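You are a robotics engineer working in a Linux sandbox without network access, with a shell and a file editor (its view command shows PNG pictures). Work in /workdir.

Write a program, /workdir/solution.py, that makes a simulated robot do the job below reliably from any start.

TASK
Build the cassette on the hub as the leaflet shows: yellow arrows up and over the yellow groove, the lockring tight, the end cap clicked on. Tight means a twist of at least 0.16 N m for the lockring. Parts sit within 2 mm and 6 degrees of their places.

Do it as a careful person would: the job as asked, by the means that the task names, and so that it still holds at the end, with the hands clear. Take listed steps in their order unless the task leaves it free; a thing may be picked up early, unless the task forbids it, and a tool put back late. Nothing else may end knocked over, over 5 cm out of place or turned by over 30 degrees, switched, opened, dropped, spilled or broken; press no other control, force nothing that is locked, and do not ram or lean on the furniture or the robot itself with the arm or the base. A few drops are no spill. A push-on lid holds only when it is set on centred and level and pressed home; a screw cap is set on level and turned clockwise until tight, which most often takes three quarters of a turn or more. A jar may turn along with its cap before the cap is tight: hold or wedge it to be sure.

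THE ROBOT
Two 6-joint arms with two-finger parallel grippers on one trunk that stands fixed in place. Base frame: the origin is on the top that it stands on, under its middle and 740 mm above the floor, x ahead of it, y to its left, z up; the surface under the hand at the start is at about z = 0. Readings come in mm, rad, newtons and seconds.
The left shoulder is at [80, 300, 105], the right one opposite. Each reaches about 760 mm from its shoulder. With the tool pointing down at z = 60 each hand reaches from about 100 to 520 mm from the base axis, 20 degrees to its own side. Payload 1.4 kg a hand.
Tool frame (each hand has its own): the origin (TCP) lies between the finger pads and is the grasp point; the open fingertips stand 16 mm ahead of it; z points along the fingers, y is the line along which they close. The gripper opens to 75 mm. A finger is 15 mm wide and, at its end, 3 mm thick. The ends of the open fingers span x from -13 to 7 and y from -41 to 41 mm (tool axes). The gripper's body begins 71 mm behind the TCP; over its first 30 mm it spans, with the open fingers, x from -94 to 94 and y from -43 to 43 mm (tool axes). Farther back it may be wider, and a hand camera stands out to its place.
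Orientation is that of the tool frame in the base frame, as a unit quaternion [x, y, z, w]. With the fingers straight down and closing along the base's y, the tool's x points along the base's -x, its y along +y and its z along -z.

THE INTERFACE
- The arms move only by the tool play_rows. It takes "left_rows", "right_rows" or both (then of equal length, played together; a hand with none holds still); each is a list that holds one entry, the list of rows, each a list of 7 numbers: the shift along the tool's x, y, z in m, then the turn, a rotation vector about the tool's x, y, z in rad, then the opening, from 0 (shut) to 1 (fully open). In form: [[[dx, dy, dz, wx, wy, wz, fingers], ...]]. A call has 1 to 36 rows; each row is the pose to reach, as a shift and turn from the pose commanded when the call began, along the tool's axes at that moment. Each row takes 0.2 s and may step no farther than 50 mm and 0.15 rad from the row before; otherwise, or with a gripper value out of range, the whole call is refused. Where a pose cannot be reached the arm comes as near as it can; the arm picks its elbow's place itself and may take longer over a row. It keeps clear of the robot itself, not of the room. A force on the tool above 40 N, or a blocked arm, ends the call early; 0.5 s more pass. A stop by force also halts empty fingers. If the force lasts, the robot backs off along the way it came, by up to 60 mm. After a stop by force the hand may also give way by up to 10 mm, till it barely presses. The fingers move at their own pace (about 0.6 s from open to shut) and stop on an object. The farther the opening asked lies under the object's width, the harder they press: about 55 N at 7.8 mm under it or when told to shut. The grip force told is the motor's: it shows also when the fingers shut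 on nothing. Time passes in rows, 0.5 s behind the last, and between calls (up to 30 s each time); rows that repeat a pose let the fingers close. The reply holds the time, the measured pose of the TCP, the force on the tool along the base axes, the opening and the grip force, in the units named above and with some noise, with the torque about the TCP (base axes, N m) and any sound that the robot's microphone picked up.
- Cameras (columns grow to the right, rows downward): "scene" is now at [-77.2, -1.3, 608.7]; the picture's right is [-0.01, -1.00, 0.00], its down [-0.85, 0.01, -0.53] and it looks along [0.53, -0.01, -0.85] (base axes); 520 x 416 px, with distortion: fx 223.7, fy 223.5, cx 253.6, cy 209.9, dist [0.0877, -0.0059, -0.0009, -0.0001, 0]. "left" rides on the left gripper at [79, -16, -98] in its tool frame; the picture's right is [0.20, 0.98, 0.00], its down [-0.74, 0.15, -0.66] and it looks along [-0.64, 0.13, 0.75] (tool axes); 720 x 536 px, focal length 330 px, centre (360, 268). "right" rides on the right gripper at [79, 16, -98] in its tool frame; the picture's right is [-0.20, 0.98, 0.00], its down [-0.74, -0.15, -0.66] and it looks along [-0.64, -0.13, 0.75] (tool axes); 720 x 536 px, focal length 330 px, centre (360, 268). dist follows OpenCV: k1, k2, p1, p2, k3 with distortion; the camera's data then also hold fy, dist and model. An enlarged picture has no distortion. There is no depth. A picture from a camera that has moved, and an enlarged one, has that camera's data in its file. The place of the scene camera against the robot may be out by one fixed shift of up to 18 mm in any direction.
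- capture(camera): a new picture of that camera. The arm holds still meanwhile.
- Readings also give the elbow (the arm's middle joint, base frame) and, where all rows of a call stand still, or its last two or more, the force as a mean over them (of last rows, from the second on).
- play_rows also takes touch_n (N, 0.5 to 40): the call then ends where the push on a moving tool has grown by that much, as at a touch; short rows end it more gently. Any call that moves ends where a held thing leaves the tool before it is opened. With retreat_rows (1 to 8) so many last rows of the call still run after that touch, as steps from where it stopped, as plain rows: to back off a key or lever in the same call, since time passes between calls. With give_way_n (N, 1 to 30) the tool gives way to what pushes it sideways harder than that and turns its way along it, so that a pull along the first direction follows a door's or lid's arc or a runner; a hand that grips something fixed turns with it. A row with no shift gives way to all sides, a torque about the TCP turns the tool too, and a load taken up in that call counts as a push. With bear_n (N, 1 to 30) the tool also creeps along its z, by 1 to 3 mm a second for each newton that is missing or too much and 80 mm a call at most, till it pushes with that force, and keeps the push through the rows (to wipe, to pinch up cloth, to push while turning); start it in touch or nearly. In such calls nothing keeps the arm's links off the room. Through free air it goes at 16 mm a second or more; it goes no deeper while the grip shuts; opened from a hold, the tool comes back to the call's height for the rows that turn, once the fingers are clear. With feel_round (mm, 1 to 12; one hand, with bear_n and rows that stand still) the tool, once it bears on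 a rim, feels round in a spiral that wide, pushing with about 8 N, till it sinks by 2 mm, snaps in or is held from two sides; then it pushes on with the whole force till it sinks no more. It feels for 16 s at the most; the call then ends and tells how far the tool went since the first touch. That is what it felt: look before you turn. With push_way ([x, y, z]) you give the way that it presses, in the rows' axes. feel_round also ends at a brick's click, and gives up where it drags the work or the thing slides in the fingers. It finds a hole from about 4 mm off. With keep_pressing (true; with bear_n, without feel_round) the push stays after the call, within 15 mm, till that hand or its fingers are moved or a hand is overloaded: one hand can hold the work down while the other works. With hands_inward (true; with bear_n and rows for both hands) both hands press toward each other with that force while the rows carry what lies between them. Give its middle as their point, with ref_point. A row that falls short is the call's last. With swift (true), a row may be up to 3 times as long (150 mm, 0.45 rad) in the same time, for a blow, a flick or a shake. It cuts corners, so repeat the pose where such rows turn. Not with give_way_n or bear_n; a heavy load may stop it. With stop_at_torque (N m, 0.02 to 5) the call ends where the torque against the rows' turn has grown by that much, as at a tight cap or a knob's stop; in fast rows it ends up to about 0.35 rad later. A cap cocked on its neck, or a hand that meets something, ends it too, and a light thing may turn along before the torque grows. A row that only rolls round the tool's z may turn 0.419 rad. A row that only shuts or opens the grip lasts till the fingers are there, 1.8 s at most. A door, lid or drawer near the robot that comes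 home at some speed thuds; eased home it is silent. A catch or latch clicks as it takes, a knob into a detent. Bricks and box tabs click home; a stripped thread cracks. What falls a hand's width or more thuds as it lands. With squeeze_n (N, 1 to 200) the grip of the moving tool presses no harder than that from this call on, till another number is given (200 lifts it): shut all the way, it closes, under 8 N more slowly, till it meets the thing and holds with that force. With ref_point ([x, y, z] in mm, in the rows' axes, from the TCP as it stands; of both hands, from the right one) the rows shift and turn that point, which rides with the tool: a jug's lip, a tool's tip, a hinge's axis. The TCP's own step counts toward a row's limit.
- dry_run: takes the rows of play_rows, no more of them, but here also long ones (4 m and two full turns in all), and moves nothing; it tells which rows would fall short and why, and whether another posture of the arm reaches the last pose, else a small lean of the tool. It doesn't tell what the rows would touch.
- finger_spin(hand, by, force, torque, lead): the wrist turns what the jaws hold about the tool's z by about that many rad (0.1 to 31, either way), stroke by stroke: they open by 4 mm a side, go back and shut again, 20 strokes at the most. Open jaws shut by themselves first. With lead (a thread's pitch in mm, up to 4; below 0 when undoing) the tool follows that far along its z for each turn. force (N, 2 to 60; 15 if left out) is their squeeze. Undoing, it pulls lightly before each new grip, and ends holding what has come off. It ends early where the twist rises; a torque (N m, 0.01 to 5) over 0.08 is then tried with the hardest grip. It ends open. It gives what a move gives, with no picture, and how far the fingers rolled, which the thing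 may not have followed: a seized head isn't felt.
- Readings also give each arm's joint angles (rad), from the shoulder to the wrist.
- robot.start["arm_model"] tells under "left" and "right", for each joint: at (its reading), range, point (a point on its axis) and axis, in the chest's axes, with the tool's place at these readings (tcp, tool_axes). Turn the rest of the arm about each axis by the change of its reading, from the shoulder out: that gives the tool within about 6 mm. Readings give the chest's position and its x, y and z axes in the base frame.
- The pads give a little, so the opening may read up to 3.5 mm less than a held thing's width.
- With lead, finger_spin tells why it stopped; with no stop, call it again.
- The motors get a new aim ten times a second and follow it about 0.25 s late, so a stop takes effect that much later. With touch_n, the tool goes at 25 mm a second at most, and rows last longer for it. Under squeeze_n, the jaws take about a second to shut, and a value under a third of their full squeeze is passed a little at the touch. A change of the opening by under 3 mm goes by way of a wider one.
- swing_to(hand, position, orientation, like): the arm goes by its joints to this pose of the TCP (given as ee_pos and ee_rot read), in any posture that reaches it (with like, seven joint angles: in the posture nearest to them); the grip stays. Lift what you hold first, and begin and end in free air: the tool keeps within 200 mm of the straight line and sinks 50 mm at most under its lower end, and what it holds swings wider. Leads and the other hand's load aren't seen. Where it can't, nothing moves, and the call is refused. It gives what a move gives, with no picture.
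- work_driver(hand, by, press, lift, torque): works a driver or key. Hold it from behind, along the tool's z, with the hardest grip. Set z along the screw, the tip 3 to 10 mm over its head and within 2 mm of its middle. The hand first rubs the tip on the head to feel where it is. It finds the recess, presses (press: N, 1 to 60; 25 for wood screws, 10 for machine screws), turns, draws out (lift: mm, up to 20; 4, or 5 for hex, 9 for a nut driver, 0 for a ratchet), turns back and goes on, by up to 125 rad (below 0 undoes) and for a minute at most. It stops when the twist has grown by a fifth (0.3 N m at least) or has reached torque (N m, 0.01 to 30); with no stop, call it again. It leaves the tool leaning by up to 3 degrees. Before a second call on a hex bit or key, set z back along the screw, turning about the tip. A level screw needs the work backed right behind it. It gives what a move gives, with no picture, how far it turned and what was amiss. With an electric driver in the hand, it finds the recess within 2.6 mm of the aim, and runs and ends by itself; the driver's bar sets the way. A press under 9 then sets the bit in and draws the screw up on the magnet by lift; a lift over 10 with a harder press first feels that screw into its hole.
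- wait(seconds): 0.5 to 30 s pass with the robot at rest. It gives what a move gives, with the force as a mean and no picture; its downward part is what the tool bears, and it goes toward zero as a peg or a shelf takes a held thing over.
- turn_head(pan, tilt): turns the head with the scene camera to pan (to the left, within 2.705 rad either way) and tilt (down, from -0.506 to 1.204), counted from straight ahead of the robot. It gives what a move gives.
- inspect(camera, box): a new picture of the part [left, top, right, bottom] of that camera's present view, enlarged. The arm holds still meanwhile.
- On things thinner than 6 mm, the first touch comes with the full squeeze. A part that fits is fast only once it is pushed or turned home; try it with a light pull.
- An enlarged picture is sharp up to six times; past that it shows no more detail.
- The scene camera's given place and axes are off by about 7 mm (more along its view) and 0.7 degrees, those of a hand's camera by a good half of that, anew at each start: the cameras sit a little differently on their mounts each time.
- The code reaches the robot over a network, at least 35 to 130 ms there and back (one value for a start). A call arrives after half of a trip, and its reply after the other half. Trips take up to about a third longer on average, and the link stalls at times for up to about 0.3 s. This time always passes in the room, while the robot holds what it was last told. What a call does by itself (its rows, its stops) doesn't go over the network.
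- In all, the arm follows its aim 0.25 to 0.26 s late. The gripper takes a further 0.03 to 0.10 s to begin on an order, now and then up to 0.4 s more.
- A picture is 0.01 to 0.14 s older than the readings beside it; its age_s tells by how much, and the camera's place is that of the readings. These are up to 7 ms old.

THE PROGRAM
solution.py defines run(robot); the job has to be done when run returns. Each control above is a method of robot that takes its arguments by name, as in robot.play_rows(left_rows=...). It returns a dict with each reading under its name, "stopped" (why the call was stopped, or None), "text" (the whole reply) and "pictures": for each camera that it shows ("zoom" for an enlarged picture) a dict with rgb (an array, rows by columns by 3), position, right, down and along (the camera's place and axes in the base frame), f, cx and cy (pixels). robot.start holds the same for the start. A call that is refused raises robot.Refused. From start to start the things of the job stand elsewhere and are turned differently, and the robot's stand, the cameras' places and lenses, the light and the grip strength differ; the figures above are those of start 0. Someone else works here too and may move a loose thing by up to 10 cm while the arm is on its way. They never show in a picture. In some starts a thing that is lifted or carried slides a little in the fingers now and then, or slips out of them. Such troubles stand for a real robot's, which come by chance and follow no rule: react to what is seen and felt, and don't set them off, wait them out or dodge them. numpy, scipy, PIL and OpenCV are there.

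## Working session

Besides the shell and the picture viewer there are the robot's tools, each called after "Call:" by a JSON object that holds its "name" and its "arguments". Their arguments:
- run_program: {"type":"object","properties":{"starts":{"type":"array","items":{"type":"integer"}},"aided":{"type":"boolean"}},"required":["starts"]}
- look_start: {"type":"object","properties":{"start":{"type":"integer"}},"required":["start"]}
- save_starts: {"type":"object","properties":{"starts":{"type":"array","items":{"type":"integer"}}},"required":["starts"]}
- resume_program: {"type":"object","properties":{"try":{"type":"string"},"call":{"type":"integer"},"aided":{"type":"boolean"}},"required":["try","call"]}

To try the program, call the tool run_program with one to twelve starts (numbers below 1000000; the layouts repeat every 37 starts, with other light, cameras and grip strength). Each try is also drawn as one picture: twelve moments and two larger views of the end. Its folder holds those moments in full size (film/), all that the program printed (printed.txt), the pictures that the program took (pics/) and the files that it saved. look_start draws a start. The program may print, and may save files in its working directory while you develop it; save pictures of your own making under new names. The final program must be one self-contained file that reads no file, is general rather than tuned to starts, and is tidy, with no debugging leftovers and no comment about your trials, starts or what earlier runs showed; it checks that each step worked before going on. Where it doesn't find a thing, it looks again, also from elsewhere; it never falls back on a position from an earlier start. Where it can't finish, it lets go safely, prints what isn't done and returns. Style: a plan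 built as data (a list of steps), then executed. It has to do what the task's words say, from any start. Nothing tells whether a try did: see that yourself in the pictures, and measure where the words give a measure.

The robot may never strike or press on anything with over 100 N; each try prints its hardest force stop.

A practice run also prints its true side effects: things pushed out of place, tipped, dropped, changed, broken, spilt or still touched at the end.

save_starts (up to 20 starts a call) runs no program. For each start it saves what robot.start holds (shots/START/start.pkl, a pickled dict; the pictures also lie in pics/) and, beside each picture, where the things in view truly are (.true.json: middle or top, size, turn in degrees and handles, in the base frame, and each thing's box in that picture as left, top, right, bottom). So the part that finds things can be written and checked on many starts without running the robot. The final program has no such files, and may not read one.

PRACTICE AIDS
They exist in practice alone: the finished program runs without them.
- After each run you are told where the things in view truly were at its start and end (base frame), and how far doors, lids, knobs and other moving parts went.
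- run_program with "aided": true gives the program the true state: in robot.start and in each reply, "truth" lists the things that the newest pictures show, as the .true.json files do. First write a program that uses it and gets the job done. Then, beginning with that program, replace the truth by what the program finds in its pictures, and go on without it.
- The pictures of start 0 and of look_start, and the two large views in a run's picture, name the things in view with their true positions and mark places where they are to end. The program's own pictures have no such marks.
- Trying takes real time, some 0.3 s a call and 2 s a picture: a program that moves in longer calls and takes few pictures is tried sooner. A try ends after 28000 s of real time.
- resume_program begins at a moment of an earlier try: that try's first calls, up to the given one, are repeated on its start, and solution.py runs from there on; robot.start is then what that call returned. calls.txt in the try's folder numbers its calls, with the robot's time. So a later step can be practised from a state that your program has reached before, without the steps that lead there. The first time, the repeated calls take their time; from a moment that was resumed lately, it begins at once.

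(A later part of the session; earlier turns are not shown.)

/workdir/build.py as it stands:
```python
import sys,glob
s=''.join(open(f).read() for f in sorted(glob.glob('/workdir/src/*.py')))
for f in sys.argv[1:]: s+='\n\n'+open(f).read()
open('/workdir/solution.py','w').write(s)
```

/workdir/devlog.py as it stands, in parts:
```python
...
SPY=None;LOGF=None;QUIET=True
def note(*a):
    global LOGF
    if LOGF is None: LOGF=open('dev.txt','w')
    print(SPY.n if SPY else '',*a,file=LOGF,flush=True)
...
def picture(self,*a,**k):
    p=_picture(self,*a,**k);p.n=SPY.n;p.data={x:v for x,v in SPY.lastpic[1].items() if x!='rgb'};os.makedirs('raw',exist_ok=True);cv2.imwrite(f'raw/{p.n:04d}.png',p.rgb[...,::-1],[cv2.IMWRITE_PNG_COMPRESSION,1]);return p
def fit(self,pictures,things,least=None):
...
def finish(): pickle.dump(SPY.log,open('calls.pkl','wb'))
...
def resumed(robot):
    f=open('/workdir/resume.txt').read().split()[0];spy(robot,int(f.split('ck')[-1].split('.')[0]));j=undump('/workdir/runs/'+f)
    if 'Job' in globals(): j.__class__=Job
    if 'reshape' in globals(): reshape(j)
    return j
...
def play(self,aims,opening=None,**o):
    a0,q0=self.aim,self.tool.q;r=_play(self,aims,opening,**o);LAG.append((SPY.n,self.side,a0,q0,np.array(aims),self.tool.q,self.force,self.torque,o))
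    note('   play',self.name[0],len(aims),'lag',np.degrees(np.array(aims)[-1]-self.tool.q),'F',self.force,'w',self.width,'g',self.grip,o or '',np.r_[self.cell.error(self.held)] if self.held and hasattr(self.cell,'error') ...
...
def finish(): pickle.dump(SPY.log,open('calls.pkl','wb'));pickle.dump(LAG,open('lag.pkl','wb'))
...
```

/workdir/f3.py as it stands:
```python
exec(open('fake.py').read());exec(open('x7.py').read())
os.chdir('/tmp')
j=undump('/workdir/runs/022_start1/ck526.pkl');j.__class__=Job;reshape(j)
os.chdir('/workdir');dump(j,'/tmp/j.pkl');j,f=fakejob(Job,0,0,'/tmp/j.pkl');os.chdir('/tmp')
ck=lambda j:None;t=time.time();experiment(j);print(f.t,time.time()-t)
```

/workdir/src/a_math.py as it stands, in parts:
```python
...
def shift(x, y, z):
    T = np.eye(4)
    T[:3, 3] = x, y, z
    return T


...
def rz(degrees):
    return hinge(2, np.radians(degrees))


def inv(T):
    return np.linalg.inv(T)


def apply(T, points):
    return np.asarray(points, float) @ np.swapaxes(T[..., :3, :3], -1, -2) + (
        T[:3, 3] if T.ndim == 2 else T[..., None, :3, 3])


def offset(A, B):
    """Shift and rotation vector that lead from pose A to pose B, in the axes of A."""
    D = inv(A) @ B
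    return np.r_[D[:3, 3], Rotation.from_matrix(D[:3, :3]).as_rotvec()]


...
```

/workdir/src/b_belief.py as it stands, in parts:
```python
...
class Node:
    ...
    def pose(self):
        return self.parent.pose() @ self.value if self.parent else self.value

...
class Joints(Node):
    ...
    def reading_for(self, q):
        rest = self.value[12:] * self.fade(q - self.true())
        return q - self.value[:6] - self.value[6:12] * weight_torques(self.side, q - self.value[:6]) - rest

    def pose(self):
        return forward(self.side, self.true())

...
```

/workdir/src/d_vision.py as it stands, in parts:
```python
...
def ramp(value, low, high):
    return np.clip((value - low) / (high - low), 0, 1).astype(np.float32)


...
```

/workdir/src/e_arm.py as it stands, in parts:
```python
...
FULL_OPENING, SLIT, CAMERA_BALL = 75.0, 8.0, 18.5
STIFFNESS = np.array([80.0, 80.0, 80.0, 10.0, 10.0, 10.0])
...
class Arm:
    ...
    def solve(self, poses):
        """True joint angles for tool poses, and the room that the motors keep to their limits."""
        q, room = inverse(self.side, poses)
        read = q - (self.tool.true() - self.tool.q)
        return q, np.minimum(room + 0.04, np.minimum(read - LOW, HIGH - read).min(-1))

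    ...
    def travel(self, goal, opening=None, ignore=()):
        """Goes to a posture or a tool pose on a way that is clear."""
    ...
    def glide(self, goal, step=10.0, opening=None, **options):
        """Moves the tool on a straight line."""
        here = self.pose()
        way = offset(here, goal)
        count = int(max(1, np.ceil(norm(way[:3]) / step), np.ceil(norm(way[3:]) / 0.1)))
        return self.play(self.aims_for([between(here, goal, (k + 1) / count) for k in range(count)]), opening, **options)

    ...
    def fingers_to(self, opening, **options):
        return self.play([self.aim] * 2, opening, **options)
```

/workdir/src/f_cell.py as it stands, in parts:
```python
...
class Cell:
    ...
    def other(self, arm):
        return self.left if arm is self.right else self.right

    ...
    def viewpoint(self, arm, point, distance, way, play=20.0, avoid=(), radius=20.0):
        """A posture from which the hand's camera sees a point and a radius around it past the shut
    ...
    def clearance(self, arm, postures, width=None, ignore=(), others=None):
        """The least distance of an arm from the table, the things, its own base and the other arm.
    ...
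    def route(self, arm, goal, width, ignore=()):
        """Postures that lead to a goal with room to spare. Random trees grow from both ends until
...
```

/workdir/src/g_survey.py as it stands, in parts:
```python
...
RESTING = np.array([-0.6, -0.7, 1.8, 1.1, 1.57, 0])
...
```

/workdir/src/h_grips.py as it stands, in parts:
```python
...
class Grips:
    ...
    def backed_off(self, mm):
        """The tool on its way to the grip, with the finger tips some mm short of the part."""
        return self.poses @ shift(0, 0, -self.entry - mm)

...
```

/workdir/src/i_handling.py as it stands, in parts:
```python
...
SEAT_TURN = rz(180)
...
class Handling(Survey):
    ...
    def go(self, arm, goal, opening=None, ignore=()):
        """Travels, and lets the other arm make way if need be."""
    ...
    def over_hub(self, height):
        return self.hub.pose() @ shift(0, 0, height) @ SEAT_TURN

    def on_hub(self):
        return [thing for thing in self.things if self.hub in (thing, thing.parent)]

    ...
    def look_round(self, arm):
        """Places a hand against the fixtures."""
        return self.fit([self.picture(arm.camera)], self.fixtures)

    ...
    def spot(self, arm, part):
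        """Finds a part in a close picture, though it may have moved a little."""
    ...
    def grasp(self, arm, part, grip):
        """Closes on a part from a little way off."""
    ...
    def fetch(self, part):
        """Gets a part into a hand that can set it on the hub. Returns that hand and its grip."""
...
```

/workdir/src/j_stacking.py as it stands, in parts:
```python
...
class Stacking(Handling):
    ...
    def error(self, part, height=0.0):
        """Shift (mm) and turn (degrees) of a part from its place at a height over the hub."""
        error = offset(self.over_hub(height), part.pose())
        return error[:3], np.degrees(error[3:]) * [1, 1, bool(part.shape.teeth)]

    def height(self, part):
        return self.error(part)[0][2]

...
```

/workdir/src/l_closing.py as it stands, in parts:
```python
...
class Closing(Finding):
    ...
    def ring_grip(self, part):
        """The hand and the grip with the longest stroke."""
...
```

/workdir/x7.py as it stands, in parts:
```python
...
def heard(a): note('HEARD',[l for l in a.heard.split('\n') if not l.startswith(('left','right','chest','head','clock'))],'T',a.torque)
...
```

```bash
cd /workdir; cat runs/023_start1/printed.txt | tail -5; grep -n "" runs/023_start1/dev.txt | sed -n '1,400p' | grep -v "fit \[.*x1.0" | cut -c1-215 | awk '/thread right 11/,/===== stroke 2/' | grep -v "take right\|>> bring" | head -80
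```

```text
16 0.8923577563942331 False
20 -0.2878447001460245 False
25 -0.8923281406004264 False
[ 0.14  0.06  3.73 -0.3   0.57 -0.  ]
real 689 clock 1219.0
17:540 >> thread right 11-tooth sprocket  t 835.2
18:541    play r 2 lag [-0.2  -0.44  0.07 -0.2  -0.24 -0.04] F [1.8 1.2 0.9] w 47.9 g 21.4  [-0.4  -0.53 18.56  0.16  0.37 -0.02]
19:542    play r 3 lag [-0.36 -0.48  0.11 -0.29 -0.64 -0.1 ] F [2.8 2.  1.7] w 47.9 g 21.2  [ 0.12  0.24  5.36  0.31  0.16 -0.06]
20:543 fit ['leftx4.1'] OK 11-tooth  q0.53 d1.6/0.3 freehub q0.37 d0.1/0.0 t0.2
21:543 WATCH 11-tooth sprocket [ 0.12  0.24  5.36  0.31  0.16 -0.06] -> [ 0.81 -1.06  5.83  0.19  0.11  0.23] dG [-0.   -0.02  0.01  0.07 -0.03  0.07]
22:544    play r 6 lag [-0.31  0.54  0.39  1.15 -0.39  0.07] F [-3.8 -3.3 -1.3] w 47.9 g 21.5  [ 0.03 -0.53 -1.91 -0.43  0.19  0.23]
23:544 >> let_down right 11-tooth sprocket  t 841.2
24:545    play r 2 lag [-0.24  0.6   0.29  0.98 -0.3  -0.04] F [-1.  -0.1  1. ] w 58.7 g 0.1  [ 0.85  0.31 -2.36 -0.39 -0.06  0.11]
25:546    play r 4 lag [-0.01  0.29  0.05 -0.12 -0.11  0.07] F [-3.2 -1.3 -4.4] w 58.7 g 0.1  
26:546 >> seated 11-tooth sprocket left t 843.8
27:547 fit ['leftx4.2'] OK 11-tooth  q0.51 d0.3/0.2 freehub q0.33 d0.2/0.0 t0.2
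28:547 << seated True
29:547 CHECKPOINT
31:548    play r 22 lag [-0.38  0.36 -0.07 -0.24  0.13 -0.06] F [-1.6  0.8  1.4] w 53.8 g 0.1  
33:550 fit ['rightx4.7'] OK lockring q0.53 d0.7/0.2 t0.6
34:551    play r 4 lag [-0.11  0.65 -0.34  0.26  0.2   0.14] F [0.  0.9 1.4] w 53.8 g 0.0  
35:552 fit ['rightx4.0'] OK lockring q0.54 d0.7/0.1 t0.4
36:553    play r 3 lag [-0.12  0.4  -0.17 -0.01  0.04 -0.07] F [-7.6 -1.1 -1. ] w 53.8 g 0.0  
37:554    play r 1 lag [-0.13  0.01  0.21 -0.11 -0.14 -0.07] F [ 6.7  1.  -0.1] w 53.8 g 0.0  
38:555    play r 1 lag [-0.24 -0.17  0.11  0.1  -0.36 -0.04] F [0.8 0.3 0.2] w 53.8 g 0.1  
39:556    play r 1 lag [-0.03 -0.38  0.13  0.14 -0.14  0.01] F [ 1.7  0.1 -0.4] w 53.8 g 0.0  
40:557    play r 2 lag [-0.   -0.46  0.26 -0.   -0.07  0.02] F [1.2 0.6 0.2] w 38.9 g 22.1 {'squeeze_n': 25} 
41:558    play r 2 lag [-0.03 -0.45  0.22  0.01 -0.07 -0.01] F [ 0.8 -0.1  1.2] w 52.8 g 0.0  
42:559    play r 1 lag [ 0.05 -0.34 -0.03  0.01  0.13 -0.02] F [ 1.4 -0.1 -0.4] w 52.8 g 0.1  
43:560    play r 1 lag [ 0.04 -0.25 -0.36  0.07  0.28 -0.02] F [-2.1  0.1 -0.6] w 52.8 g 0.0  
44:561    play r 1 lag [-0.03 -0.17 -0.15  0.14  0.01 -0.04] F [ 7.7 -0.2 -0.1] w 52.8 g 0.0  
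45:562    play r 2 lag [ 0.07 -0.32  0.12 -0.42  0.05 -0.13] F [-0.3 -0.4  0.1] w 38.6 g 23.1 {'squeeze_n': 25} 
46:563    play r 5 lag [ 0.12 -0.71  0.03 -0.2   0.04 -0.16] F [ 0.4 -0.1 -1.5] w 38.6 g 23.0  
48:564    play l 7 lag [-0.03 -0.55 -0.01 -0.51  0.22 -0.39] F [-5.7  2.5 -1.8] w 8.9 g 0.1  
50:566    play r 29 lag [ 0.17  0.05  0.08  0.07 -0.24 -0.36] F [-3.8 -3.3 -4.8] w 38.6 g 23.0  [-1.39  1.22 28.69  0.06  0.13 -0.  ]
52:569 fit ['leftx3.4', 'rightx4.5'] OK lockring q0.42 d1.1/0.3 freehub q0.38 d0.2/0.0 t1.4
53:569 WATCH lockring [-2.2   2.08 28.71  0.26  0.31 -0.  ] -> [-1.92  3.09 28.77  0.48  0.46 -0.  ] dG [ 0.14  1.   -0.07  0.14  0.11 -0.  ]
54:569 >> thread right lockring  t 875.2
55:570    play r 3 lag [ 0.18 -0.11 -0.25 -0.09 -0.33 -0.12] F [-6.5 -3.9 -5.8] w 38.6 g 23.2  [ 0.85  1.3  16.1   0.46 -0.35  0.  ]
56:571    play r 1 lag [ 0.05 -0.02 -0.23  0.28 -0.42 -0.13] F [3.3 1.5 1.1] w 38.6 g 22.6  [-0.55 -1.05 18.93 -0.06  0.3   0.  ]
57:572    play r 3 lag [-0.02 -0.3   0.04 -0.17 -0.49 -0.16] F [3.  1.  0.7] w 38.6 g 23.3  [ 0.85  0.38  5.1   0.34 -0.34  0.  ]
58:573 fit ['leftx3.7'] OK lockring q0.55 d0.8/0.1 freehub q0.33 d0.7/0.1 t0.5
59:573 WATCH lockring [ 0.85  0.38  5.1   0.34 -0.34  0.  ] -> [ 0.34 -0.29  4.13  0.3  -0.39  0.  ] dG [-0.   -0.04 -0.04 -0.01 -0.05  0.  ]
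60:574    play r 6 lag [ 0.11  0.79  0.25  0.85  0.17 -0.06] F [2.5 3.  4.9] w 38.6 g 23.2  [-0.53 -0.12 -0.86 -0.47  0.33  0.  ]
61:576 fit ['leftx3.8', 'rightx4.3'] OK lockring q0.53 d0.5/0.6 freehub q0.36 d0.2/0.0 t0.7
62:576 WATCH lockring [-0.53 -0.12 -0.86 -0.47  0.33  0.  ] -> [-0.04  0.03 -1.28  0.03  0.19  0.  ] dG [-0.07 -0.22 -0.06  0.29 -0.1  -0.  ]
63:576 CHECKPOINT
64:577    play l 17 lag [-0.44 -0.61  0.61 -0.29 -0.01 -0.47] F [ 1.1 -0.9 -2.2] w 8.9 g 0.1  
65:577 ===== stroke 0
66:578    play r 1 lag [ 0.    0.84  0.53  0.93  0.54 -0.17] F [-1.6 -0.3  1.9] w 38.9 g 16.2 {'squeeze_n': 15} [-0.04  0.03 -1.57  0.03  0.15 -0.  ]
67:579    play r 21 lag [0.28 0.78 0.76 0.55 0.04 0.22] F [-2.1 -3.9 -0.1] w 38.9 g 15.8 {'stop_at_torque': 0.3} [-0.01 -0.23 -1.1   0.29 -0.58 -0.  ]
68:580    play r 1 lag [ 0.37  0.14 -0.09  0.15  0.1   0.15] F [-4.8 -2.8 -3.3] w 38.9 g 16.2  [-1.64  1.36 -0.56  0.14 -0.69 -0.  ]
69:580 HEARD [] T [ 0.08 -0.15 -0.04]
70:580 stopped False h -0.5611095713066447
71:581    play r 2 lag [0.12 0.08 0.02 0.01 0.08 0.02] F [-0.4 -0.6  0.3] w 52.8 g 0.0  [-0.42  0.13 -0.48  0.18 -0.69 -0.  ]
72:582    play r 3 lag [ 0.15  0.26 -0.15  0.3   0.16  0.21] F [-2.  -2.6 -1.7] w 52.8 g 0.1  
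73:583 fit ['rightx3.7'] OK lockring q0.54 d1.3/0.6 freehub q0.51 d1.5/0.3 t0.4
74:583 HEIGHT [ 0.09 -0.05 -1.53  0.25  0.3  -0.  ]
75:583 CHECKPOINT
76:584    play r 19 lag [-0.04 -0.09 -0.38  0.28 -0.15 -0.21] F [-4.4 -1.7 -4.6] w 52.8 g 0.1  
78:586 fit ['rightx4.6'] OK lockring q0.57 d0.7/0.2 freehub q0.37 d0.6/0.0 t0.3
79:587    play r 3 lag [ 0.29 -0.51  0.3  -0.36 -0.3   0.25] F [2.5 0.4 0.8] w 52.8 g 0.1  
80:588 fit ['rightx4.2'] OK lockring q0.60 d2.1/0.2 freehub q0.33 d2.1/0.3 t0.5
81:589    play r 1 lag [ 0.06 -0.64  0.5  -0.61 -0.43 -0.05] F [1.7 0.6 0.6] w 52.8 g 0.0  
82:590    play r 2 lag [ 0.07 -0.31  0.04 -0.03 -0.26 -0.14] F [1.7 0.8 1.9] w 52.8 g 0.2  
83:591    play r 2 lag [ 0.16 -0.09 -0.08  0.09  0.08  0.11] F [-1.  -0.7 -0.2] w 38.9 g 13.8 {'squeeze_n': 15} 
84:592    play r 2 lag [ 0.1  -0.02 -0.21  0.24 -0.03 -0.03] F [ 0.9 -0.2 -0.3] w 53.1 g 0.0  
85:593    play r 1 lag [ 0.08  0.13 -0.1   0.26  0.05  0.  ] F [-2.4 -1.7 -1.4] w 53.1 g 0.0  
86:594    play r 1 lag [ 0.13  0.16 -0.04  0.03  0.23  0.03] F [-1.2 -1.3 -1.4] w 53.1 g 0.0  
87:595    play r 1 lag [ 0.21  0.13  0.16 -0.1   0.3   0.11] F [-5.1 -4.2 -4. ] w 53.1 g 0.1  
88:596    play r 2 lag [ 0.05  0.14  0.02  0.04 -0.   -0.12] F [ 1.  -0.2  0.7] w 38.9 g 12.8 {'squeeze_n': 15} 
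89:596 ===== stroke 1
90:597    play r 1 lag [0.14 0.69 0.68 0.47 0.63 0.08] F [2.1 0.8 3.8] w 38.9 g 13.1 {'squeeze_n': 15} [-0.56  0.97 -2.12  0.08  0.   -0.  ]
91:598    play r 23 lag [-0.03  0.91  0.46  0.68 -0.61  0.15] F [-2.2 -4.2 -0.3] w 38.9 g 13.6 {'stop_at_torque': 0.3} [ 0.33 -0.01 -1.56  0.05  0.12 -0.  ]
92:599    play r 1 lag [ 0.15 -0.02  0.07  0.01  0.03  0.16] F [-3.4 -4.   0.9] w 38.9 g 13.0  [-0.48  0.6  -1.34  0.06  0.12 -0.  ]
93:599 HEARD [] T [ 0.05 -0.06  0.04]
94:599 stopped False h -1.3449229202414017
95:600    play r 2 lag [ 0.02  0.03  0.01  0.04 -0.08  0.05] F [ 0.9 -0.3  0.3] w 53.1 g 0.0  [-0.11  0.19 -1.23 -0.05  0.21 -0.  ]
96:601    play r 3 lag [ 0.05  0.59 -0.86  0.56  0.07  0.11] F [-5.6 -6.6 -4.8] w 53.1 g 0.0  
97:602 fit ['rightx3.7'] OK lockring q0.49 d0.4/0.5 freehub q0.50 d0.8/0.1 t0.3
98:602 HEIGHT [ 0.12 -0.01 -1.84  0.19  0.3  -0.  ]
99:602 CHECKPOINT
100:603    play r 19 lag [-0.1  -0.3   0.17  0.04 -0.32 -0.46] F [4.8 3.9 3.8] w 53.1 g 0.1  
102:605 fit ['rightx4.6'] OK lockring q0.49 d0.4/0.4 freehub q0.43 d0.4/0.0 t0.3
103:606    play r 3 lag [ 0.27 -0.73  0.61 -0.52 -0.15  0.22] F [-5.  -2.  -4.5] w 53.1 g 0.0  
```

View /workdir/runs/023_start1/film.png

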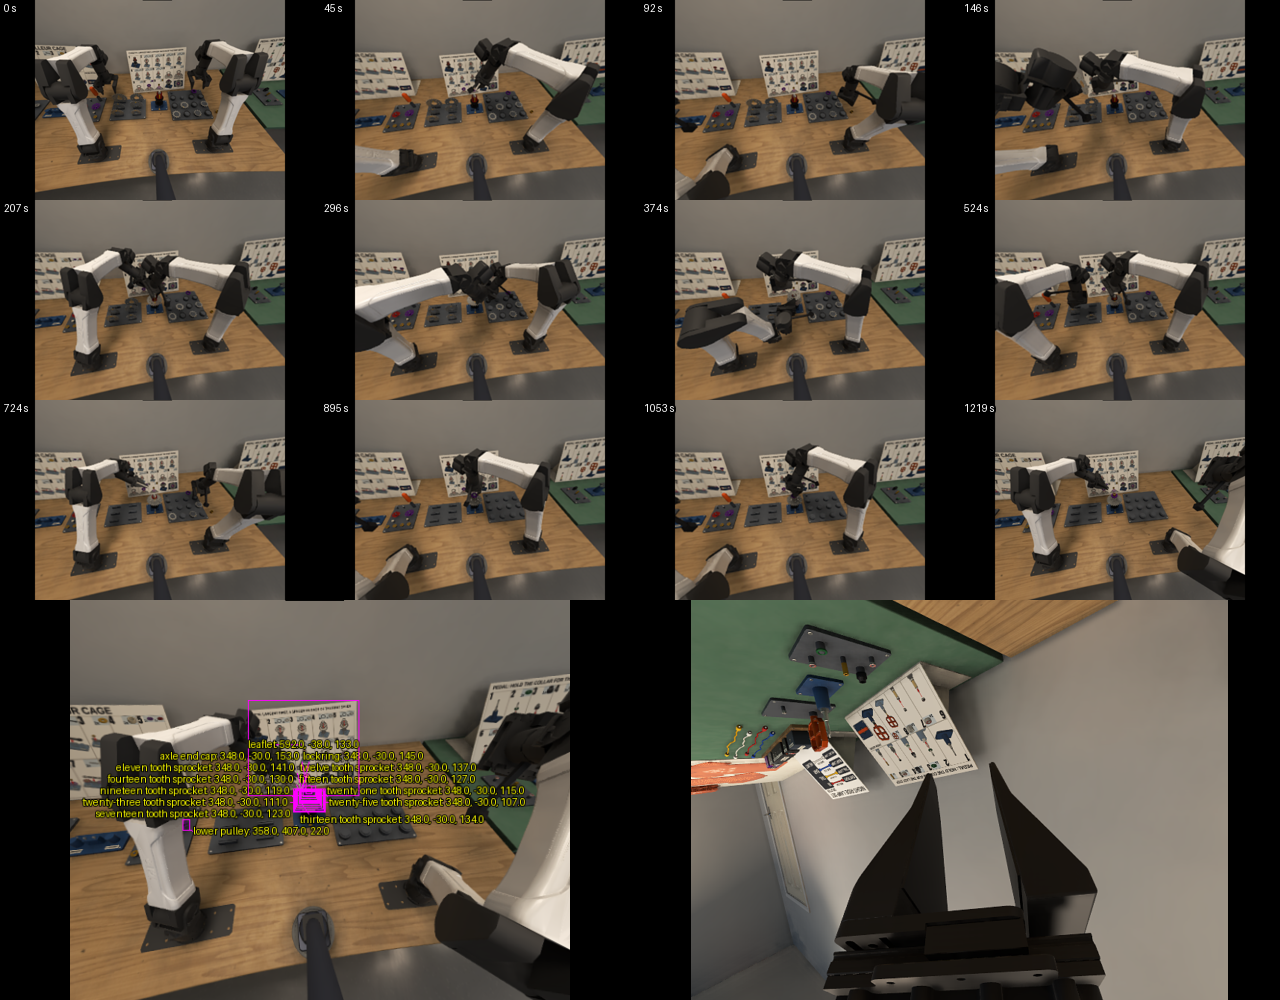

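```bash
cd /workdir; grep -v "fit \[.*x1.0" runs/023_start1/dev.txt | cut -c1-225 | awk '/===== stroke 8/,0' | grep -v ">> take\|CHECKP" | awk '!/play r/ || /squeeze|stop_at|\] *$/ ' | head -120
```

```text
711 ===== stroke 8
712    play r 1 lag [ 0.07 -0.    0.02 -0.05  0.01  0.07] F [ 0.8  0.3 -0.3] w 38.6 g 12.2 {'squeeze_n': 15} [-0.22  0.57 -3.68 -0.19  0.05  0.  ]
713    play r 23 lag [ 0.35  0.12  0.13 -0.18  0.59  0.34] F [-4.9 -6.6  0.5] w 38.6 g 11.8 {'stop_at_torque': 0.3} [ 0.25  0.99 -2.77  0.15 -0.34 -0.  ]
714    play r 1 lag [-0.23  0.13 -0.1   0.1  -0.05  0.03] F [4.1 6.  3.7] w 38.6 g 12.1  [ 1.22 -0.07 -2.35  0.01 -0.31 -0.  ]
714 HEARD [] T [-0.07  0.05 -0.02]
714 stopped False h -2.3548156617820553
715    play r 2 lag [-0.04  0.02  0.03  0.01 -0.1  -0.02] F [ 0.  -0.2 -0.8] w 52.5 g 0.1  [ 0.12  0.89 -2.45  0.05 -0.25 -0.  ]
717 fit ['rightx3.7'] OK lockring q0.49 d1.1/0.4 freehub q0.40 d0.6/0.1 t0.3
717 HEIGHT [ 0.18 -0.06 -3.99  0.27  0.23 -0.  ]
720 fit ['rightx4.6'] OK lockring q0.51 d0.8/0.4 freehub q0.38 d0.7/0.0 t0.4
722 fit ['rightx4.1'] OK lockring q0.56 d1.5/0.2 freehub q0.30 d1.4/0.2 t0.6
725    play r 2 lag [ 0.09 -0.1  -0.35  0.4  -0.13 -0.11] F [-0.5 -0.1  0.6] w 38.6 g 12.7 {'squeeze_n': 15} 
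725 ===== stroke 9
726    play r 1 lag [ 0.04 -0.02 -0.01  0.04 -0.13 -0.04] F [-0.6 -0.6 -0.2] w 38.6 g 12.4 {'squeeze_n': 15} [-0.52  0.55 -4.3  -0.06  0.05 -0.  ]
727    play r 23 lag [-0.2   0.9   0.11 -0.67  1.2   0.48] F [3.4 5.1 5.8] w 33.7 g 0.6 {'stop_at_torque': 0.3} [ 6.21 -1.1   1.23  0.04 -1.12 -0.  ]
728 STOPPED play_rows stopped in row 1 (right hand): the held thing left the tool; the commanded pose is now the measured one
728   text: stopped in row 1 (right hand): the held thing left the tool; the commanded pose is now the measured one
728    play r 1 lag [-0.09  0.08 -0.05 -0.04 -0.27 -0.18] F [2.8 2.8 3. ] w 22.4 g 0.0  [ 6.24 -0.75  1.67 -0.1  -0.88 -0.  ]
728 HEARD ['stopped in row 1 (right hand): the held thing left the tool; the commanded pose is now the measured one'] T [-0.08 -0.06  0.08]
728 stopped False h 1.667025140726082
729    play r 2 lag [ 0.1  -0.03  0.06  0.03  0.03  0.22] F [-0.7 -0.3  0.7] w 52.8 g 0.1  [ 5.63 -0.44  1.77 -0.08 -0.85 -0.  ]
731 fit ['rightx3.8'] OK lockring q0.48 d5.1/0.2 freehub q0.22 d3.3/0.5 t0.3
731 HEIGHT [-0.07 -0.03 -0.2  -0.27  0.22 -0.  ]
734 fit ['rightx4.6'] REJECTED lockring q0.07 d0.0/0.0 freehub q0.33 d0.0/0.0 t0.2
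734 fit ['rightx4.6'] OK lockring q0.58 d3.7/0.1 freehub q0.39 d0.3/0.0 t0.4
736 fit ['rightx4.1'] OK lockring q0.58 d1.8/0.2 freehub q0.36 d1.7/0.2 t0.3
739    play r 2 lag [ 0.15 -0.35  0.29 -0.19 -0.04  0.26] F [-0.7 -0.4  0. ] w 38.6 g 13.6 {'squeeze_n': 15} 
739 ===== stroke 10
740    play r 1 lag [ 0.11  0.08 -0.16  0.19  0.03 -0.09] F [-1.5 -1.1  0.2] w 38.6 g 13.6 {'squeeze_n': 15} [-0.62  1.61 -3.75 -0.04  0.17 -0.  ]
741 STOPPED play_rows stopped in row 9 (right hand): the held thing left the tool; the commanded pose is now the measured one
741   text: stopped in row 9 (right hand): the held thing left the tool; the commanded pose is now the measured one
741    play r 23 lag [  8.3    8.77 -11.69  14.86  35.27  83.1 ] F [-6.3 -3.8 -4. ] w 27.4 g 0.0 {'stop_at_torque': 0.3} [ 1.6   4.1   1.17 -0.06 -0.12 -0.  ]
742    play r 1 lag [-0.22  0.05  0.01  0.04 -0.17  0.07] F [ 1.7 -0.3  0.9] w 13.2 g 15.5  [ 2.06  3.29  1.6  -0.06  0.1  -0.  ]
742 HEARD [] T [ 0.1  -0.09  0.12]
742 stopped True h 1.5975664914724916
743    play r 2 lag [-0.06  0.05 -0.02  0.08 -0.01  0.09] F [-0.2 -0.3 -0.2] w 53.1 g 0.2  [ 1.58  3.66  1.5  -0.15 -0.01 -0.  ]
745 fit ['rightx3.8'] OK lockring q0.51 d4.8/0.1 freehub q0.22 d3.1/0.5 t0.4
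745 HEIGHT [ 0.02  0.05 -0.12 -0.25  0.39 -0.  ]
748 fit ['rightx4.5'] REJECTED lockring q0.09 d0.0/0.0 freehub q0.33 d0.0/0.0 t0.3
748 fit ['rightx4.5'] OK lockring q0.57 d3.6/0.1 freehub q0.39 d0.2/0.0 t0.3
750 fit ['rightx4.1'] OK lockring q0.56 d1.5/0.2 freehub q0.37 d1.4/0.2 t0.7
757    play r 2 lag [ 0.07 -0.43  0.42 -0.23  0.35  0.38] F [-1.2 -0.7 -0.5] w 38.6 g 12.3 {'squeeze_n': 15} 
762    play r 2 lag [-0.13 -0.17  0.1   0.23  0.04  0.27] F [ 1.4 -0.5  0.9] w 38.6 g 13.3 {'squeeze_n': 15} 
764    play r 2 lag [-0.17 -0.14  0.11  0.22 -0.09  0.31] F [0.7 0.1 0.9] w 38.3 g 12.6 {'squeeze_n': 15} 
764 ===== stroke 11
765    play r 1 lag [-0.02 -0.19  0.31 -0.31  0.    0.36] F [-3.8 -2.2  0.8] w 38.3 g 12.1 {'squeeze_n': 15} [-0.17  1.34 -3.49  0.09  0.06  0.  ]
766 STOPPED play_rows stopped in row 4 (right hand): the held thing left the tool; the commanded pose is now the measured one
766   text: stopped in row 4 (right hand): the held thing left the tool; the commanded pose is now the measured one
766    play r 23 lag [ 10.76   3.19  -4.2    4.74  46.02 111.62] F [-5.6 -2.4 -2.6] w 26.1 g 0.0 {'stop_at_torque': 0.3} [ 0.68  3.66 -1.14 -0.03 -0.29 -0.  ]
767    play r 1 lag [-0.33  0.1   0.13  0.22 -0.23 -0.06] F [6.5 3.2 4.2] w 13.9 g 9.2  [ 0.64  1.65  0.23 -0.16  0.17 -0.  ]
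767 HEARD [] T [0.   0.1  0.11]
767 stopped True h 0.23061474758856093
768    play r 2 lag [-0.08 -0.02  0.2   0.04  0.13  0.02] F [-1.5 -1.1 -0.5] w 52.8 g 0.1  [ 0.58  2.3  -0.1  -0.28 -0.2  -0.  ]
770 fit ['rightx3.8'] OK lockring q0.55 d4.1/0.1 freehub q0.38 d0.6/0.1 t0.6
770 HEIGHT [ 0.07  0.48 -3.98 -0.08 -0.1   0.  ]
770 ===== cap
773 fit ['rightx6.0'] OK end cap q0.53 d0.5/0.3 t0.3
775 fit ['rightx6.0'] OK end cap q0.49 d0.9/0.2 t0.3
777    play r 2 lag [-0.37 -0.04  0.19 -0.03  0.26 -0.34] F [ 0.7 -0.2 -0.1] w 18.2 g 24.5 {'squeeze_n': 25} 
778 >> bring right end cap t 1178.8
779    play l 17 lag [-0.1   0.03  0.71 -0.36 -0.05 -0.04] F [ 0.3 -0.3 -0.5] w 8.9 g 0.0  
781    play r 28 lag [ 0.01 -0.31  1.   -0.55 -0.23 -0.25] F [-0.5 -0.3  1.6] w 18.2 g 24.4  [-1.27 -0.38 30.78 -0.03  0.17 -0.  ]
784 fit ['leftx3.6', 'rightx4.4'] OK end cap q0.63 d0.4/0.6 freehub q0.40 d0.1/0.0 t0.5
784 WATCH end cap [-1.86  0.42 30.39  0.14  0.26 -0.  ] -> [-1.82  0.34 29.96 -0.36  0.56 -0.  ] dG [-0.17 -0.21 -0.17 -0.5   0.3   0.01]
784 >> thread right end cap  t 1190.4
785    play r 3 lag [ 0.11 -0.32  0.06  0.09 -0.24 -0.15] F [1.4 1.7 1.8] w 18.2 g 24.3  [-0.26  0.9  14.55  0.25 -0.2  -0.  ]
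786    play r 1 lag [ 0.11 -0.38 -0.16  0.15 -0.25 -0.04] F [-0.8  0.1 -1.3] w 18.2 g 23.7  [ 0.15  0.68 15.95  0.27 -0.19  0.  ]
787    play r 1 lag [ 0.09 -0.35  0.13  0.14 -0.22  0.04] F [ 0.  -1.1 -1.4] w 18.2 g 24.1  [-0.54 -0.51 19.76 -0.1   0.17  0.  ]
788 fit ['leftx3.7'] OK end cap q0.56 d0.5/0.3 freehub q0.29 d0.1/0.0 t0.4
788 WATCH end cap [-0.54 -0.51 19.76 -0.1   0.17  0.  ] -> [-0.78 -0.9  19.58 -0.29  0.39  0.  ] dG [ 0.01 -0.01  0.01 -0.14  0.19  0.  ]
789    play r 6 lag [-0.04  0.11  0.6   1.21 -0.32  0.05] F [2.  0.6 2. ] w 18.2 g 24.5  [ 0.41 -0.46  7.51  0.25 -0.15  0.  ]
791 fit ['leftx3.8', 'rightx4.4'] OK end cap q0.59 d0.5/0.6 t0.3
791 WATCH end cap [ 0.41 -0.46  7.51  0.25 -0.15  0.  ] -> [ 0.37 -0.83  7.84  0.77 -0.5   0.  ] dG [-0.18 -0.04 -0.19  0.62 -0.39  0.  ]
792    play r 2 lag [-0.07  0.51  0.28  1.44 -0.23  0.05] F [-0.6 -0.3  1.9] w 18.2 g 24.3  [ 0.33 -0.54  3.86  1.23 -0.72  0.  ]
792 HEARD [] T [-0.03  0.01  0.04]
793 fit ['leftx3.8'] OK end cap q0.61 d0.1/1.1 t0.2
793 WATCH end cap [ 0.33 -0.54  3.86  1.23 -0.72  0.  ] -> [ 0.23 -0.6   3.89  0.68  0.23  0.  ] dG [-0.06 -0.02 -0.01 -0.53  0.94 -0.  ]
794    play r 2 lag [-0.06  1.24  1.    2.47 -0.34  0.08] F [-0.2 -1.6  2.8] w 18.2 g 24.4  [ 0.25 -0.24  3.47  0.83  0.16  0.  ]
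794 HEARD [] T [ 0.06 -0.04  0.02]
795 fit ['leftx3.8'] OK end cap q0.62 d0.2/0.3 t0.2
795 WATCH end cap [ 0.25 -0.24  3.47  0.83  0.16  0.  ] -> [ 0.04 -0.3   3.42  0.68  0.48  0.  ] dG [-0.18 -0.06 -0.04 -0.15  0.31 -0.  ]
796    play r 2 lag [ 0.01  1.84  1.9   3.37 -0.37  0.15] F [-0.4 -0.1  5.5] w 18.2 g 24.6  [-0.2   0.18  2.87  0.87  0.31  0.  ]
796 HEARD [] T [ 0.04 -0.12  0.03]
797 fit ['leftx3.8'] OK end cap q0.67 d0.1/0.8 t0.2
797 WATCH end cap [-0.2   0.18  2.87  0.87  0.31  0.  ] -> [-0.26  0.09  2.8   0.53  1.02  0.  ] dG [-0.05 -0.07 -0.07 -0.33  0.72  0.  ]
798   text: heard: snap
798    play r 2 lag [-0.04  2.36  2.71  4.19 -0.47  0.18] F [ 0.5 -0.3  9.1] w 18.2 g 24.4  [0.14 0.43 1.31 0.89 0.77 0.  ]
798 HEARD ['heard: snap'] T [ 0.11 -0.08  0.  ]
799 fit ['leftx3.8'] OK end cap q0.58 d0.7/0.9 t0.2
799 WATCH end cap [0.14 0.43 1.31 0.89 0.77 0.  ] -> [-0.48  0.51  1.59  0.1   1.27  0.  ] dG [-0.43  0.07  0.17 -0.78  0.46 -0.  ]
800    play r 2 lag [ 0.01  3.35  3.62  5.39 -0.54  0.2 ] F [ 0.6 -0.1 13.8] w 18.2 g 24.6  [-0.21  1.29  0.83  0.29  1.07  0.  ]
800 HEARD [] T [ 0.   -0.1  -0.04]
801 fit ['leftx3.9'] OK end cap q0.64 d0.6/0.6 t0.4
801 WATCH end cap [-0.21  1.29  0.83  0.29  1.07  0.  ] -> [-0.76  1.2   0.89 -0.15  1.54  0.  ] dG [-0.44 -0.07  0.01 -0.44  0.44 -0.  ]
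802    play r 2 lag [-0.04  4.31  4.34  6.73 -0.65  0.15] F [-0.5  0.2 16.1] w 18.2 g 24.9  [ 0.02  1.83 -0.99  0.18  1.3   0.  ]
802 HEARD [] T [-0.02 -0.14 -0.02]
803 fit ['leftx3.9'] OK end cap q0.59 d1.1/1.6 t0.2
803 WATCH end cap [ 0.02  1.83 -0.99  0.18  1.3   0.  ] -> [-0.68  2.22 -0.29 -0.84  0.08  0.  ] dG [-0.55  0.32  0.59 -1.01 -1.25  0.01]
804    play r 2 lag [ 0.01  5.43  5.28  8.29 -0.58  0.36] F [-1.  -0.4 19.2] w 18.2 g 24.5  [ 0.3   3.16 -3.03 -0.48 -0.41  0.  ]
804 HEARD [] T [ 0.17 -0.25 -0.02]
805 fit ['leftx3.9'] REJECTED end cap q0.32 d0.0/0.0 t0.2
805 fit ['leftx3.9'] OK end cap q0.52 d3.0/2.2 t0.2
805 WATCH end cap [ 0.3   3.16 -3.03 -0.48 -0.41  0.  ] -> [-1.48  4.2  -0.89  1.14  1.01  0.  ] dG [-1.72  1.02  2.13  1.62  1.41 -0.04]
806    play r 12 lag [-0.03  0.29  0.33  0.59  0.1  -0.19] F [ 0.1 -0.9  0. ] w 18.2 g 24.4  [-3.67  1.16  3.46  0.2   1.78  0.  ]
807    play r 2 lag [-0.07  0.34  0.35  0.65 -0.23 -0.27] F [ 0.1 -0.4 -0.3] w 32.3 g 0.1  [-4.35  1.51  4.03  0.31  2.06  0.  ]
809 fit ['rightx5.9'] OK end cap q0.56 d1.1/0.6 t0.3
```

```bash
cd /workdir
cat > x8.py <<'E'
class Job(Closing): pass
def clock(): return [c[3]['clock'] for c in SPY.log if 'clock' in c[3]][-1]
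def experiment(j):
    part=j.parts['lockring'];part.value=shift(0,0,j.height(part))@SEAT_TURN
    arm,grip=j.ring_grip(part);grip.squeeze=45;j.go(arm,part.pose()@grip.backed_off(20),grip.opening,j.on_hub());j.grasp(arm,part,grip)
    hub=j.hub.pose();T0=arm.pose()
    def aim(a): return arm.tool.reading_for(arm.solve(hub@rz(-a)@inv(hub)@T0)[0])
    def ang(): return -np.degrees(offset(hub,arm.pose()@inv(T0)@hub)[5])
    def show(tag):
        a=ang();d=(aim(a+1)-aim(a))/np.radians(1)
        print(tag,'at %.1f'%a,'lagT %.2f'%((arm.aim-arm.tool.q)*STIFFNESS@d),'T',arm.torque,'F',arm.force,'w',arm.width,'g',arm.grip,[l for l in arm.heard.split('\n') if not l.startswith(('left','right','chest','head','clock'))])
    show('start')
    for a in range(0,100,15):
        r=arm.play([aim(a+2.5*k) for k in range(1,7)],stop_at_torque=0.22);show('cmd %d'%(a+15))
        if r['stopped']: break
    a=ang()
    for k in range(1,22):
        r=arm.play([aim(a+1.5*k)]*2);show('static %.1f'%(a+1.5*k))
        if r['stopped'] or 'crack' in arm.heard or abs(arm.torque[2])>1.6: break
    arm.play([arm.tool.q]);arm.fingers_to(grip.opening);arm.glide(shift(0,0,20)@arm.pose(),8);j.spot(arm,part);print(np.r_[j.error(part)])
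def run(robot):
    j=resumed(robot);t=time.time()
    try: experiment(j)
    except Trouble as e: print('TROUBLE',e);note('TROUBLE',e)
    finally: finish();print('real',round(time.time()-t),'clock',clock())
E
sed -e 's/x7.py/x8.py/; s#022_start1/ck526#023_start1/ck717#' f3.py > f4.py; python f4.py 2>&1 | tail -4 | cut -c1-200;  echo 023_start1/ck717.pkl > resume.txt; python build.py devlog.py x8.py
```

```text
                     ~~~~~~~~~~~~~^^^^^^^^^^^^^^^^^^^^^^^^^^^^^^^^^^^^^^^^^^^^^^^^^^^^^^^^^^^^^^
  File "/workdir/src/e_arm.py", line 174, in aims_for
    raise Trouble(f"the {self.name} arm does not reach far enough")
Trouble: the right arm does not reach far enough
```

Call:
{"name": "resume_program", "arguments": {"try": "023_start1", "call": 717}}

```text
start 1: the program ran to its end; ended at 1132 s after 33 calls; force stops 0; side effects: none; picture: runs/024_start1/film.png
truly, at the start (base frame, mm): twenty-five tooth sprocket middle [387.0, 243.0, 61.0], turned 90.0 degrees; cassette spacer middle [256.0, -210.0, 25.0], turned -90.0 degrees; twenty-three tooth sprocket middle [388.0, 128.0, 57.0], turned 90.0 degrees; cassette spacer middle [256.0, -350.0, 25.0], turned -90.0 degrees; twenty-one tooth sprocket middle [333.0, 128.0, 53.0], turned 90.0 degrees; cassette spacer middle [328.0, -140.0, 25.0], turned -90.0 degrees; nineteen tooth sprocket middle [278.0, 243.0, 49.0], turned 90.0 degrees; cassette spacer middle [328.0, -280.0, 25.0], turned -90.0 degrees; seventeen tooth sprocket middle [333.0, 243.0, 44.0], turned 90.0 degrees; cassette spacer middle [400.0, -140.0, 25.0], turned -90.0 degrees; fifteen tooth sprocket middle [278.0, 128.0, 40.0], turned 90.0 degrees; cassette spacer middle [400.0, -280.0, 25.0], turned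 -90.0 degrees; fourteen tooth sprocket middle [328.0, -210.0, 25.0], turned -122.0 degrees; cassette spacer middle [400.0, -350.0, 25.0], turned -90.0 degrees; thirteen tooth sprocket middle [256.0, -140.0, 25.0], turned -99.0 degrees; twelve tooth sprocket middle [328.0, -350.0, 26.0], turned -76.0 degrees
truly, at the end (base frame, mm): twenty-five tooth sprocket middle [348.0, -30.0, 107.0], turned -91.0 degrees; twenty-three tooth sprocket middle [348.0, -30.0, 111.0], turned -91.0 degrees; twenty-one tooth sprocket middle [348.0, -30.0, 115.0], turned -91.0 degrees; nineteen tooth sprocket middle [348.0, -30.0, 119.0], turned -90.0 degrees; seventeen tooth sprocket middle [348.0, -30.0, 123.0], turned -90.0 degrees; fifteen tooth sprocket middle [348.0, -30.0, 127.0], turned -90.0 degrees; fourteen tooth sprocket middle [348.0, -30.0, 130.0], turned -90.0 degrees; cassette spacer middle [348.0, -30.0, 132.0], turned -60.0 degrees; thirteen tooth sprocket middle [348.0, -30.0, 134.0], turned -90.0 degrees; twelve tooth sprocket middle [348.0, -30.0, 137.0], turned -90.0 degrees; eleven tooth sprocket middle [348.0, -30.0, 141.0], turned -90.0 degrees; lockring middle [348.0, -30.0, 145.0], turned -112.0 degrees; axle end cap middle [269.0, -422.0, 8.0], turned 157.0 degrees; leaflet middle [592.0, -38.0, 133.0], turned -86.0 degrees; hex driver middle [418.0, 397.0, 76.0], turned -90.0 degrees; dust shield middle [276.0, 426.0, 21.0], turned -90.0 degrees
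start at -0.0 lagT -0.22 T [ 0.   -0.04  0.02] F [ 0.8 -1.2  0.3] w 38.3 g 43.5 []
cmd 15 at 14.4 lagT 0.39 T [ 0.05 -0.13  0.09] F [1.7 1.1 1.7] w 38.3 g 42.7 []
cmd 30 at 29.2 lagT 0.53 T [ 0.09 -0.47  0.07] F [0.9 0.4 1.4] w 38.3 g 43.4 []
cmd 45 at 44.0 lagT 0.30 T [-0.04  0.15  0.2 ] F [2.5 1.4 1.4] w 38.3 g 43.8 []
cmd 60 at 58.3 lagT 0.44 T [0.07 0.14 0.32] F [ 1.6 -1.1  1.3] w 38.3 g 43.3 []
cmd 75 at 63.8 lagT 0.00 T [-0.01  0.07 -0.01] F [ 1.4  0.9 -0.1] w 38.3 g 42.6 ['stopped in row 4 (right hand): the torque grew by the amount asked; the commanded pose is now the measured one']
static 65.3 at 64.2 lagT 0.31 T [0.09 0.21 0.32] F [ 0.7 -1.   2.1] w 38.3 g 42.7 []
static 66.8 at 64.5 lagT 0.56 T [0.2  0.19 0.5 ] F [ 0.8 -1.9  0.4] w 38.3 g 43.4 []
static 68.3 at 65.4 lagT 0.73 T [0.08 0.03 0.59] F [ 1.4 -1.7  0.8] w 38.0 g 42.3 []
static 69.8 at 66.4 lagT 0.80 T [0.19 0.12 0.65] F [ 1.  -2.5 -0.1] w 38.0 g 42.7 []
static 71.3 at 67.1 lagT 0.91 T [0.23 0.04 0.79] F [ 0.  -3.3  0.2] w 38.0 g 42.6 []
static 72.8 at 68.3 lagT 1.07 T [ 0.26 -0.01  0.84] F [-3.7 -5.4  0.6] w 38.3 g 43.2 []
static 74.3 at 69.4 lagT 1.02 T [0.17 0.   0.85] F [ 0.3 -2.9  0.6] w 38.3 g 43.6 []
static 75.8 at 71.6 lagT 0.81 T [ 0.07 -0.08  0.74] F [-1.8 -3.6  0.2] w 38.3 g 43.5 []
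static 77.3 at 73.4 lagT 0.81 T [ 0.03 -0.09  0.76] F [-2.8 -6.4  0.4] w 38.3 g 44.3 []
static 78.8 at 77.4 lagT 0.32 T [-0.17 -0.21  0.14] F [1.6 0.6 4.4] w 38.0 g 41.9 []
static 80.3 at 80.1 lagT 0.00 T [ 0.04 -0.08 -0.11] F [-2.2 -1.3 -0.5] w 11.9 g 41.8 ['stopped in row 2 (right hand): the held thing left the tool; the commanded pose is now the measured one']
[ 0.16  0.03 -4.24 -0.11  0.13 -0.  ]
real 76 clock 1131.5
```

```bash
cd /workdir; cat runs/024_start1/printed.txt | cut -c1-260
```

```text
start at -0.0 lagT -0.22 T [ 0.   -0.04  0.02] F [ 0.8 -1.2  0.3] w 38.3 g 43.5 []
cmd 15 at 14.4 lagT 0.39 T [ 0.05 -0.13  0.09] F [1.7 1.1 1.7] w 38.3 g 42.7 []
cmd 30 at 29.2 lagT 0.53 T [ 0.09 -0.47  0.07] F [0.9 0.4 1.4] w 38.3 g 43.4 []
cmd 45 at 44.0 lagT 0.30 T [-0.04  0.15  0.2 ] F [2.5 1.4 1.4] w 38.3 g 43.8 []
cmd 60 at 58.3 lagT 0.44 T [0.07 0.14 0.32] F [ 1.6 -1.1  1.3] w 38.3 g 43.3 []
cmd 75 at 63.8 lagT 0.00 T [-0.01  0.07 -0.01] F [ 1.4  0.9 -0.1] w 38.3 g 42.6 ['stopped in row 4 (right hand): the torque grew by the amount asked; the commanded pose is now the measured one']
static 65.3 at 64.2 lagT 0.31 T [0.09 0.21 0.32] F [ 0.7 -1.   2.1] w 38.3 g 42.7 []
static 66.8 at 64.5 lagT 0.56 T [0.2  0.19 0.5 ] F [ 0.8 -1.9  0.4] w 38.3 g 43.4 []
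static 68.3 at 65.4 lagT 0.73 T [0.08 0.03 0.59] F [ 1.4 -1.7  0.8] w 38.0 g 42.3 []
static 69.8 at 66.4 lagT 0.80 T [0.19 0.12 0.65] F [ 1.  -2.5 -0.1] w 38.0 g 42.7 []
static 71.3 at 67.1 lagT 0.91 T [0.23 0.04 0.79] F [ 0.  -3.3  0.2] w 38.0 g 42.6 []
static 72.8 at 68.3 lagT 1.07 T [ 0.26 -0.01  0.84] F [-3.7 -5.4  0.6] w 38.3 g 43.2 []
static 74.3 at 69.4 lagT 1.02 T [0.17 0.   0.85] F [ 0.3 -2.9  0.6] w 38.3 g 43.6 []
static 75.8 at 71.6 lagT 0.81 T [ 0.07 -0.08  0.74] F [-1.8 -3.6  0.2] w 38.3 g 43.5 []
static 77.3 at 73.4 lagT 0.81 T [ 0.03 -0.09  0.76] F [-2.8 -6.4  0.4] w 38.3 g 44.3 []
static 78.8 at 77.4 lagT 0.32 T [-0.17 -0.21  0.14] F [1.6 0.6 4.4] w 38.0 g 41.9 []
static 80.3 at 80.1 lagT 0.00 T [ 0.04 -0.08 -0.11] F [-2.2 -1.3 -0.5] w 11.9 g 41.8 ['stopped in row 2 (right hand): the held thing left the tool; the commanded pose is now the measured one']
[ 0.16  0.03 -4.24 -0.11  0.13 -0.  ]
real 76 clock 1131.5
```

```bash
cd /workdir
cat > x9.py <<'E'
class Job(Closing): pass
def clock(): return [c[3]['clock'] for c in SPY.log if 'clock' in c[3]][-1]
def experiment(j):
    for key,frac in(('23',.5),('s1',.4),('21',0),('s2',.75),('19',.85),('s3',0),('15',.3),('14',.5),('s4',.55),('12',.85),('s5',.2),('11',.3)):
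        part=j.parts[key]
        try:
            arm,grip=j.fetch(part)
            if j.clearance(arm,arm.solve(j.over_hub(28)@inv(part.value))[0][None])[0]<20: j.other(arm).travel(RESTING)
            stops=[arm.aim]+[arm.tool.reading_for(q) for q in j.route(arm,arm.solve(j.over_hub(28)@inv(part.value))[0],arm.width)]
            aims=np.vstack([arm.ramp(a,b,42) for a,b in zip(stops,stops[1:])]);n=int(frac*len(aims))
            if n: arm.play(aims[:n])
            print(key,arm.name,'let go at',part.pose()[:3,3]);arm.play(aims[n:],grip.opening+10);arm.held=None;part.lost=True
            print('  ',[l for l in arm.heard.split('\n') if 'heard' in l])
        except Trouble as e: print(key,'TROUBLE',e);part.lost=True
    for a in j.arms: a.travel(RESTING)
    ck(j);S=j.stand.pose();pics=[]
    for p,r in [((0,y,0),240) for y in(0,-330,250)]+[((x,y,0),130) for x in(-130,60) for y in(-300,-100,100,280)]:
        pics.append(j.picture(j.scene,apply(S,p),r));j.fit(pics[-1:],j.fixtures)
    for arm,p in((j.right,(0,-220,0)),(j.right,(-100,-60,0)),(j.left,(-20,200,0)),(j.left,(-120,60,0))):
        j.go(arm,j.viewpoint(arm,apply(S,p),300,(-.2,0,1)),SLIT);j.look_round(arm)
    for a in j.arms: a.travel(RESTING)
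    j.picture(j.scene);ck(j)
def run(robot):
    j=resumed(robot);t=time.time()
    try: experiment(j)
    except Trouble as e: print('TROUBLE',e);note('TROUBLE',e)
    finally: finish();print('real',round(time.time()-t),'clock',clock())
E
sed -e 's/x7.py/x9.py/; s#022_start1/ck526#022_start1/ck107#' f3.py > f4.py; python f4.py 2>&1 | tail -30 | grep -v "^   \[" | cut -c1-200;  echo 022_start1/ck107.pkl > resume.txt; python build.py devlog.py x9.py
```

```text
23 right let go at [449.96 -92.93 236.24]
s1 right let go at [ 333.5  -139.18  167.1 ]
21 left let go at [336.37 130.4   84.05]
s2 right let go at [352.34 -28.7  222.42]
19 left let go at [373.11 -46.79 251.02]
s3 right let go at [ 262.33 -208.67   55.56]
15 left let go at [349.    57.36 352.77]
14 right let go at [386.47 -88.57 224.1 ]
s4 right let go at [ 405.99 -125.65  224.59]
12 right let go at [351.81 -29.32 209.36]
s5 right let go at [ 420.32 -210.91   96.03]
11 right let go at [ 333.1  -207.71  131.05]
301.70000000000044 17.659053325653076
```

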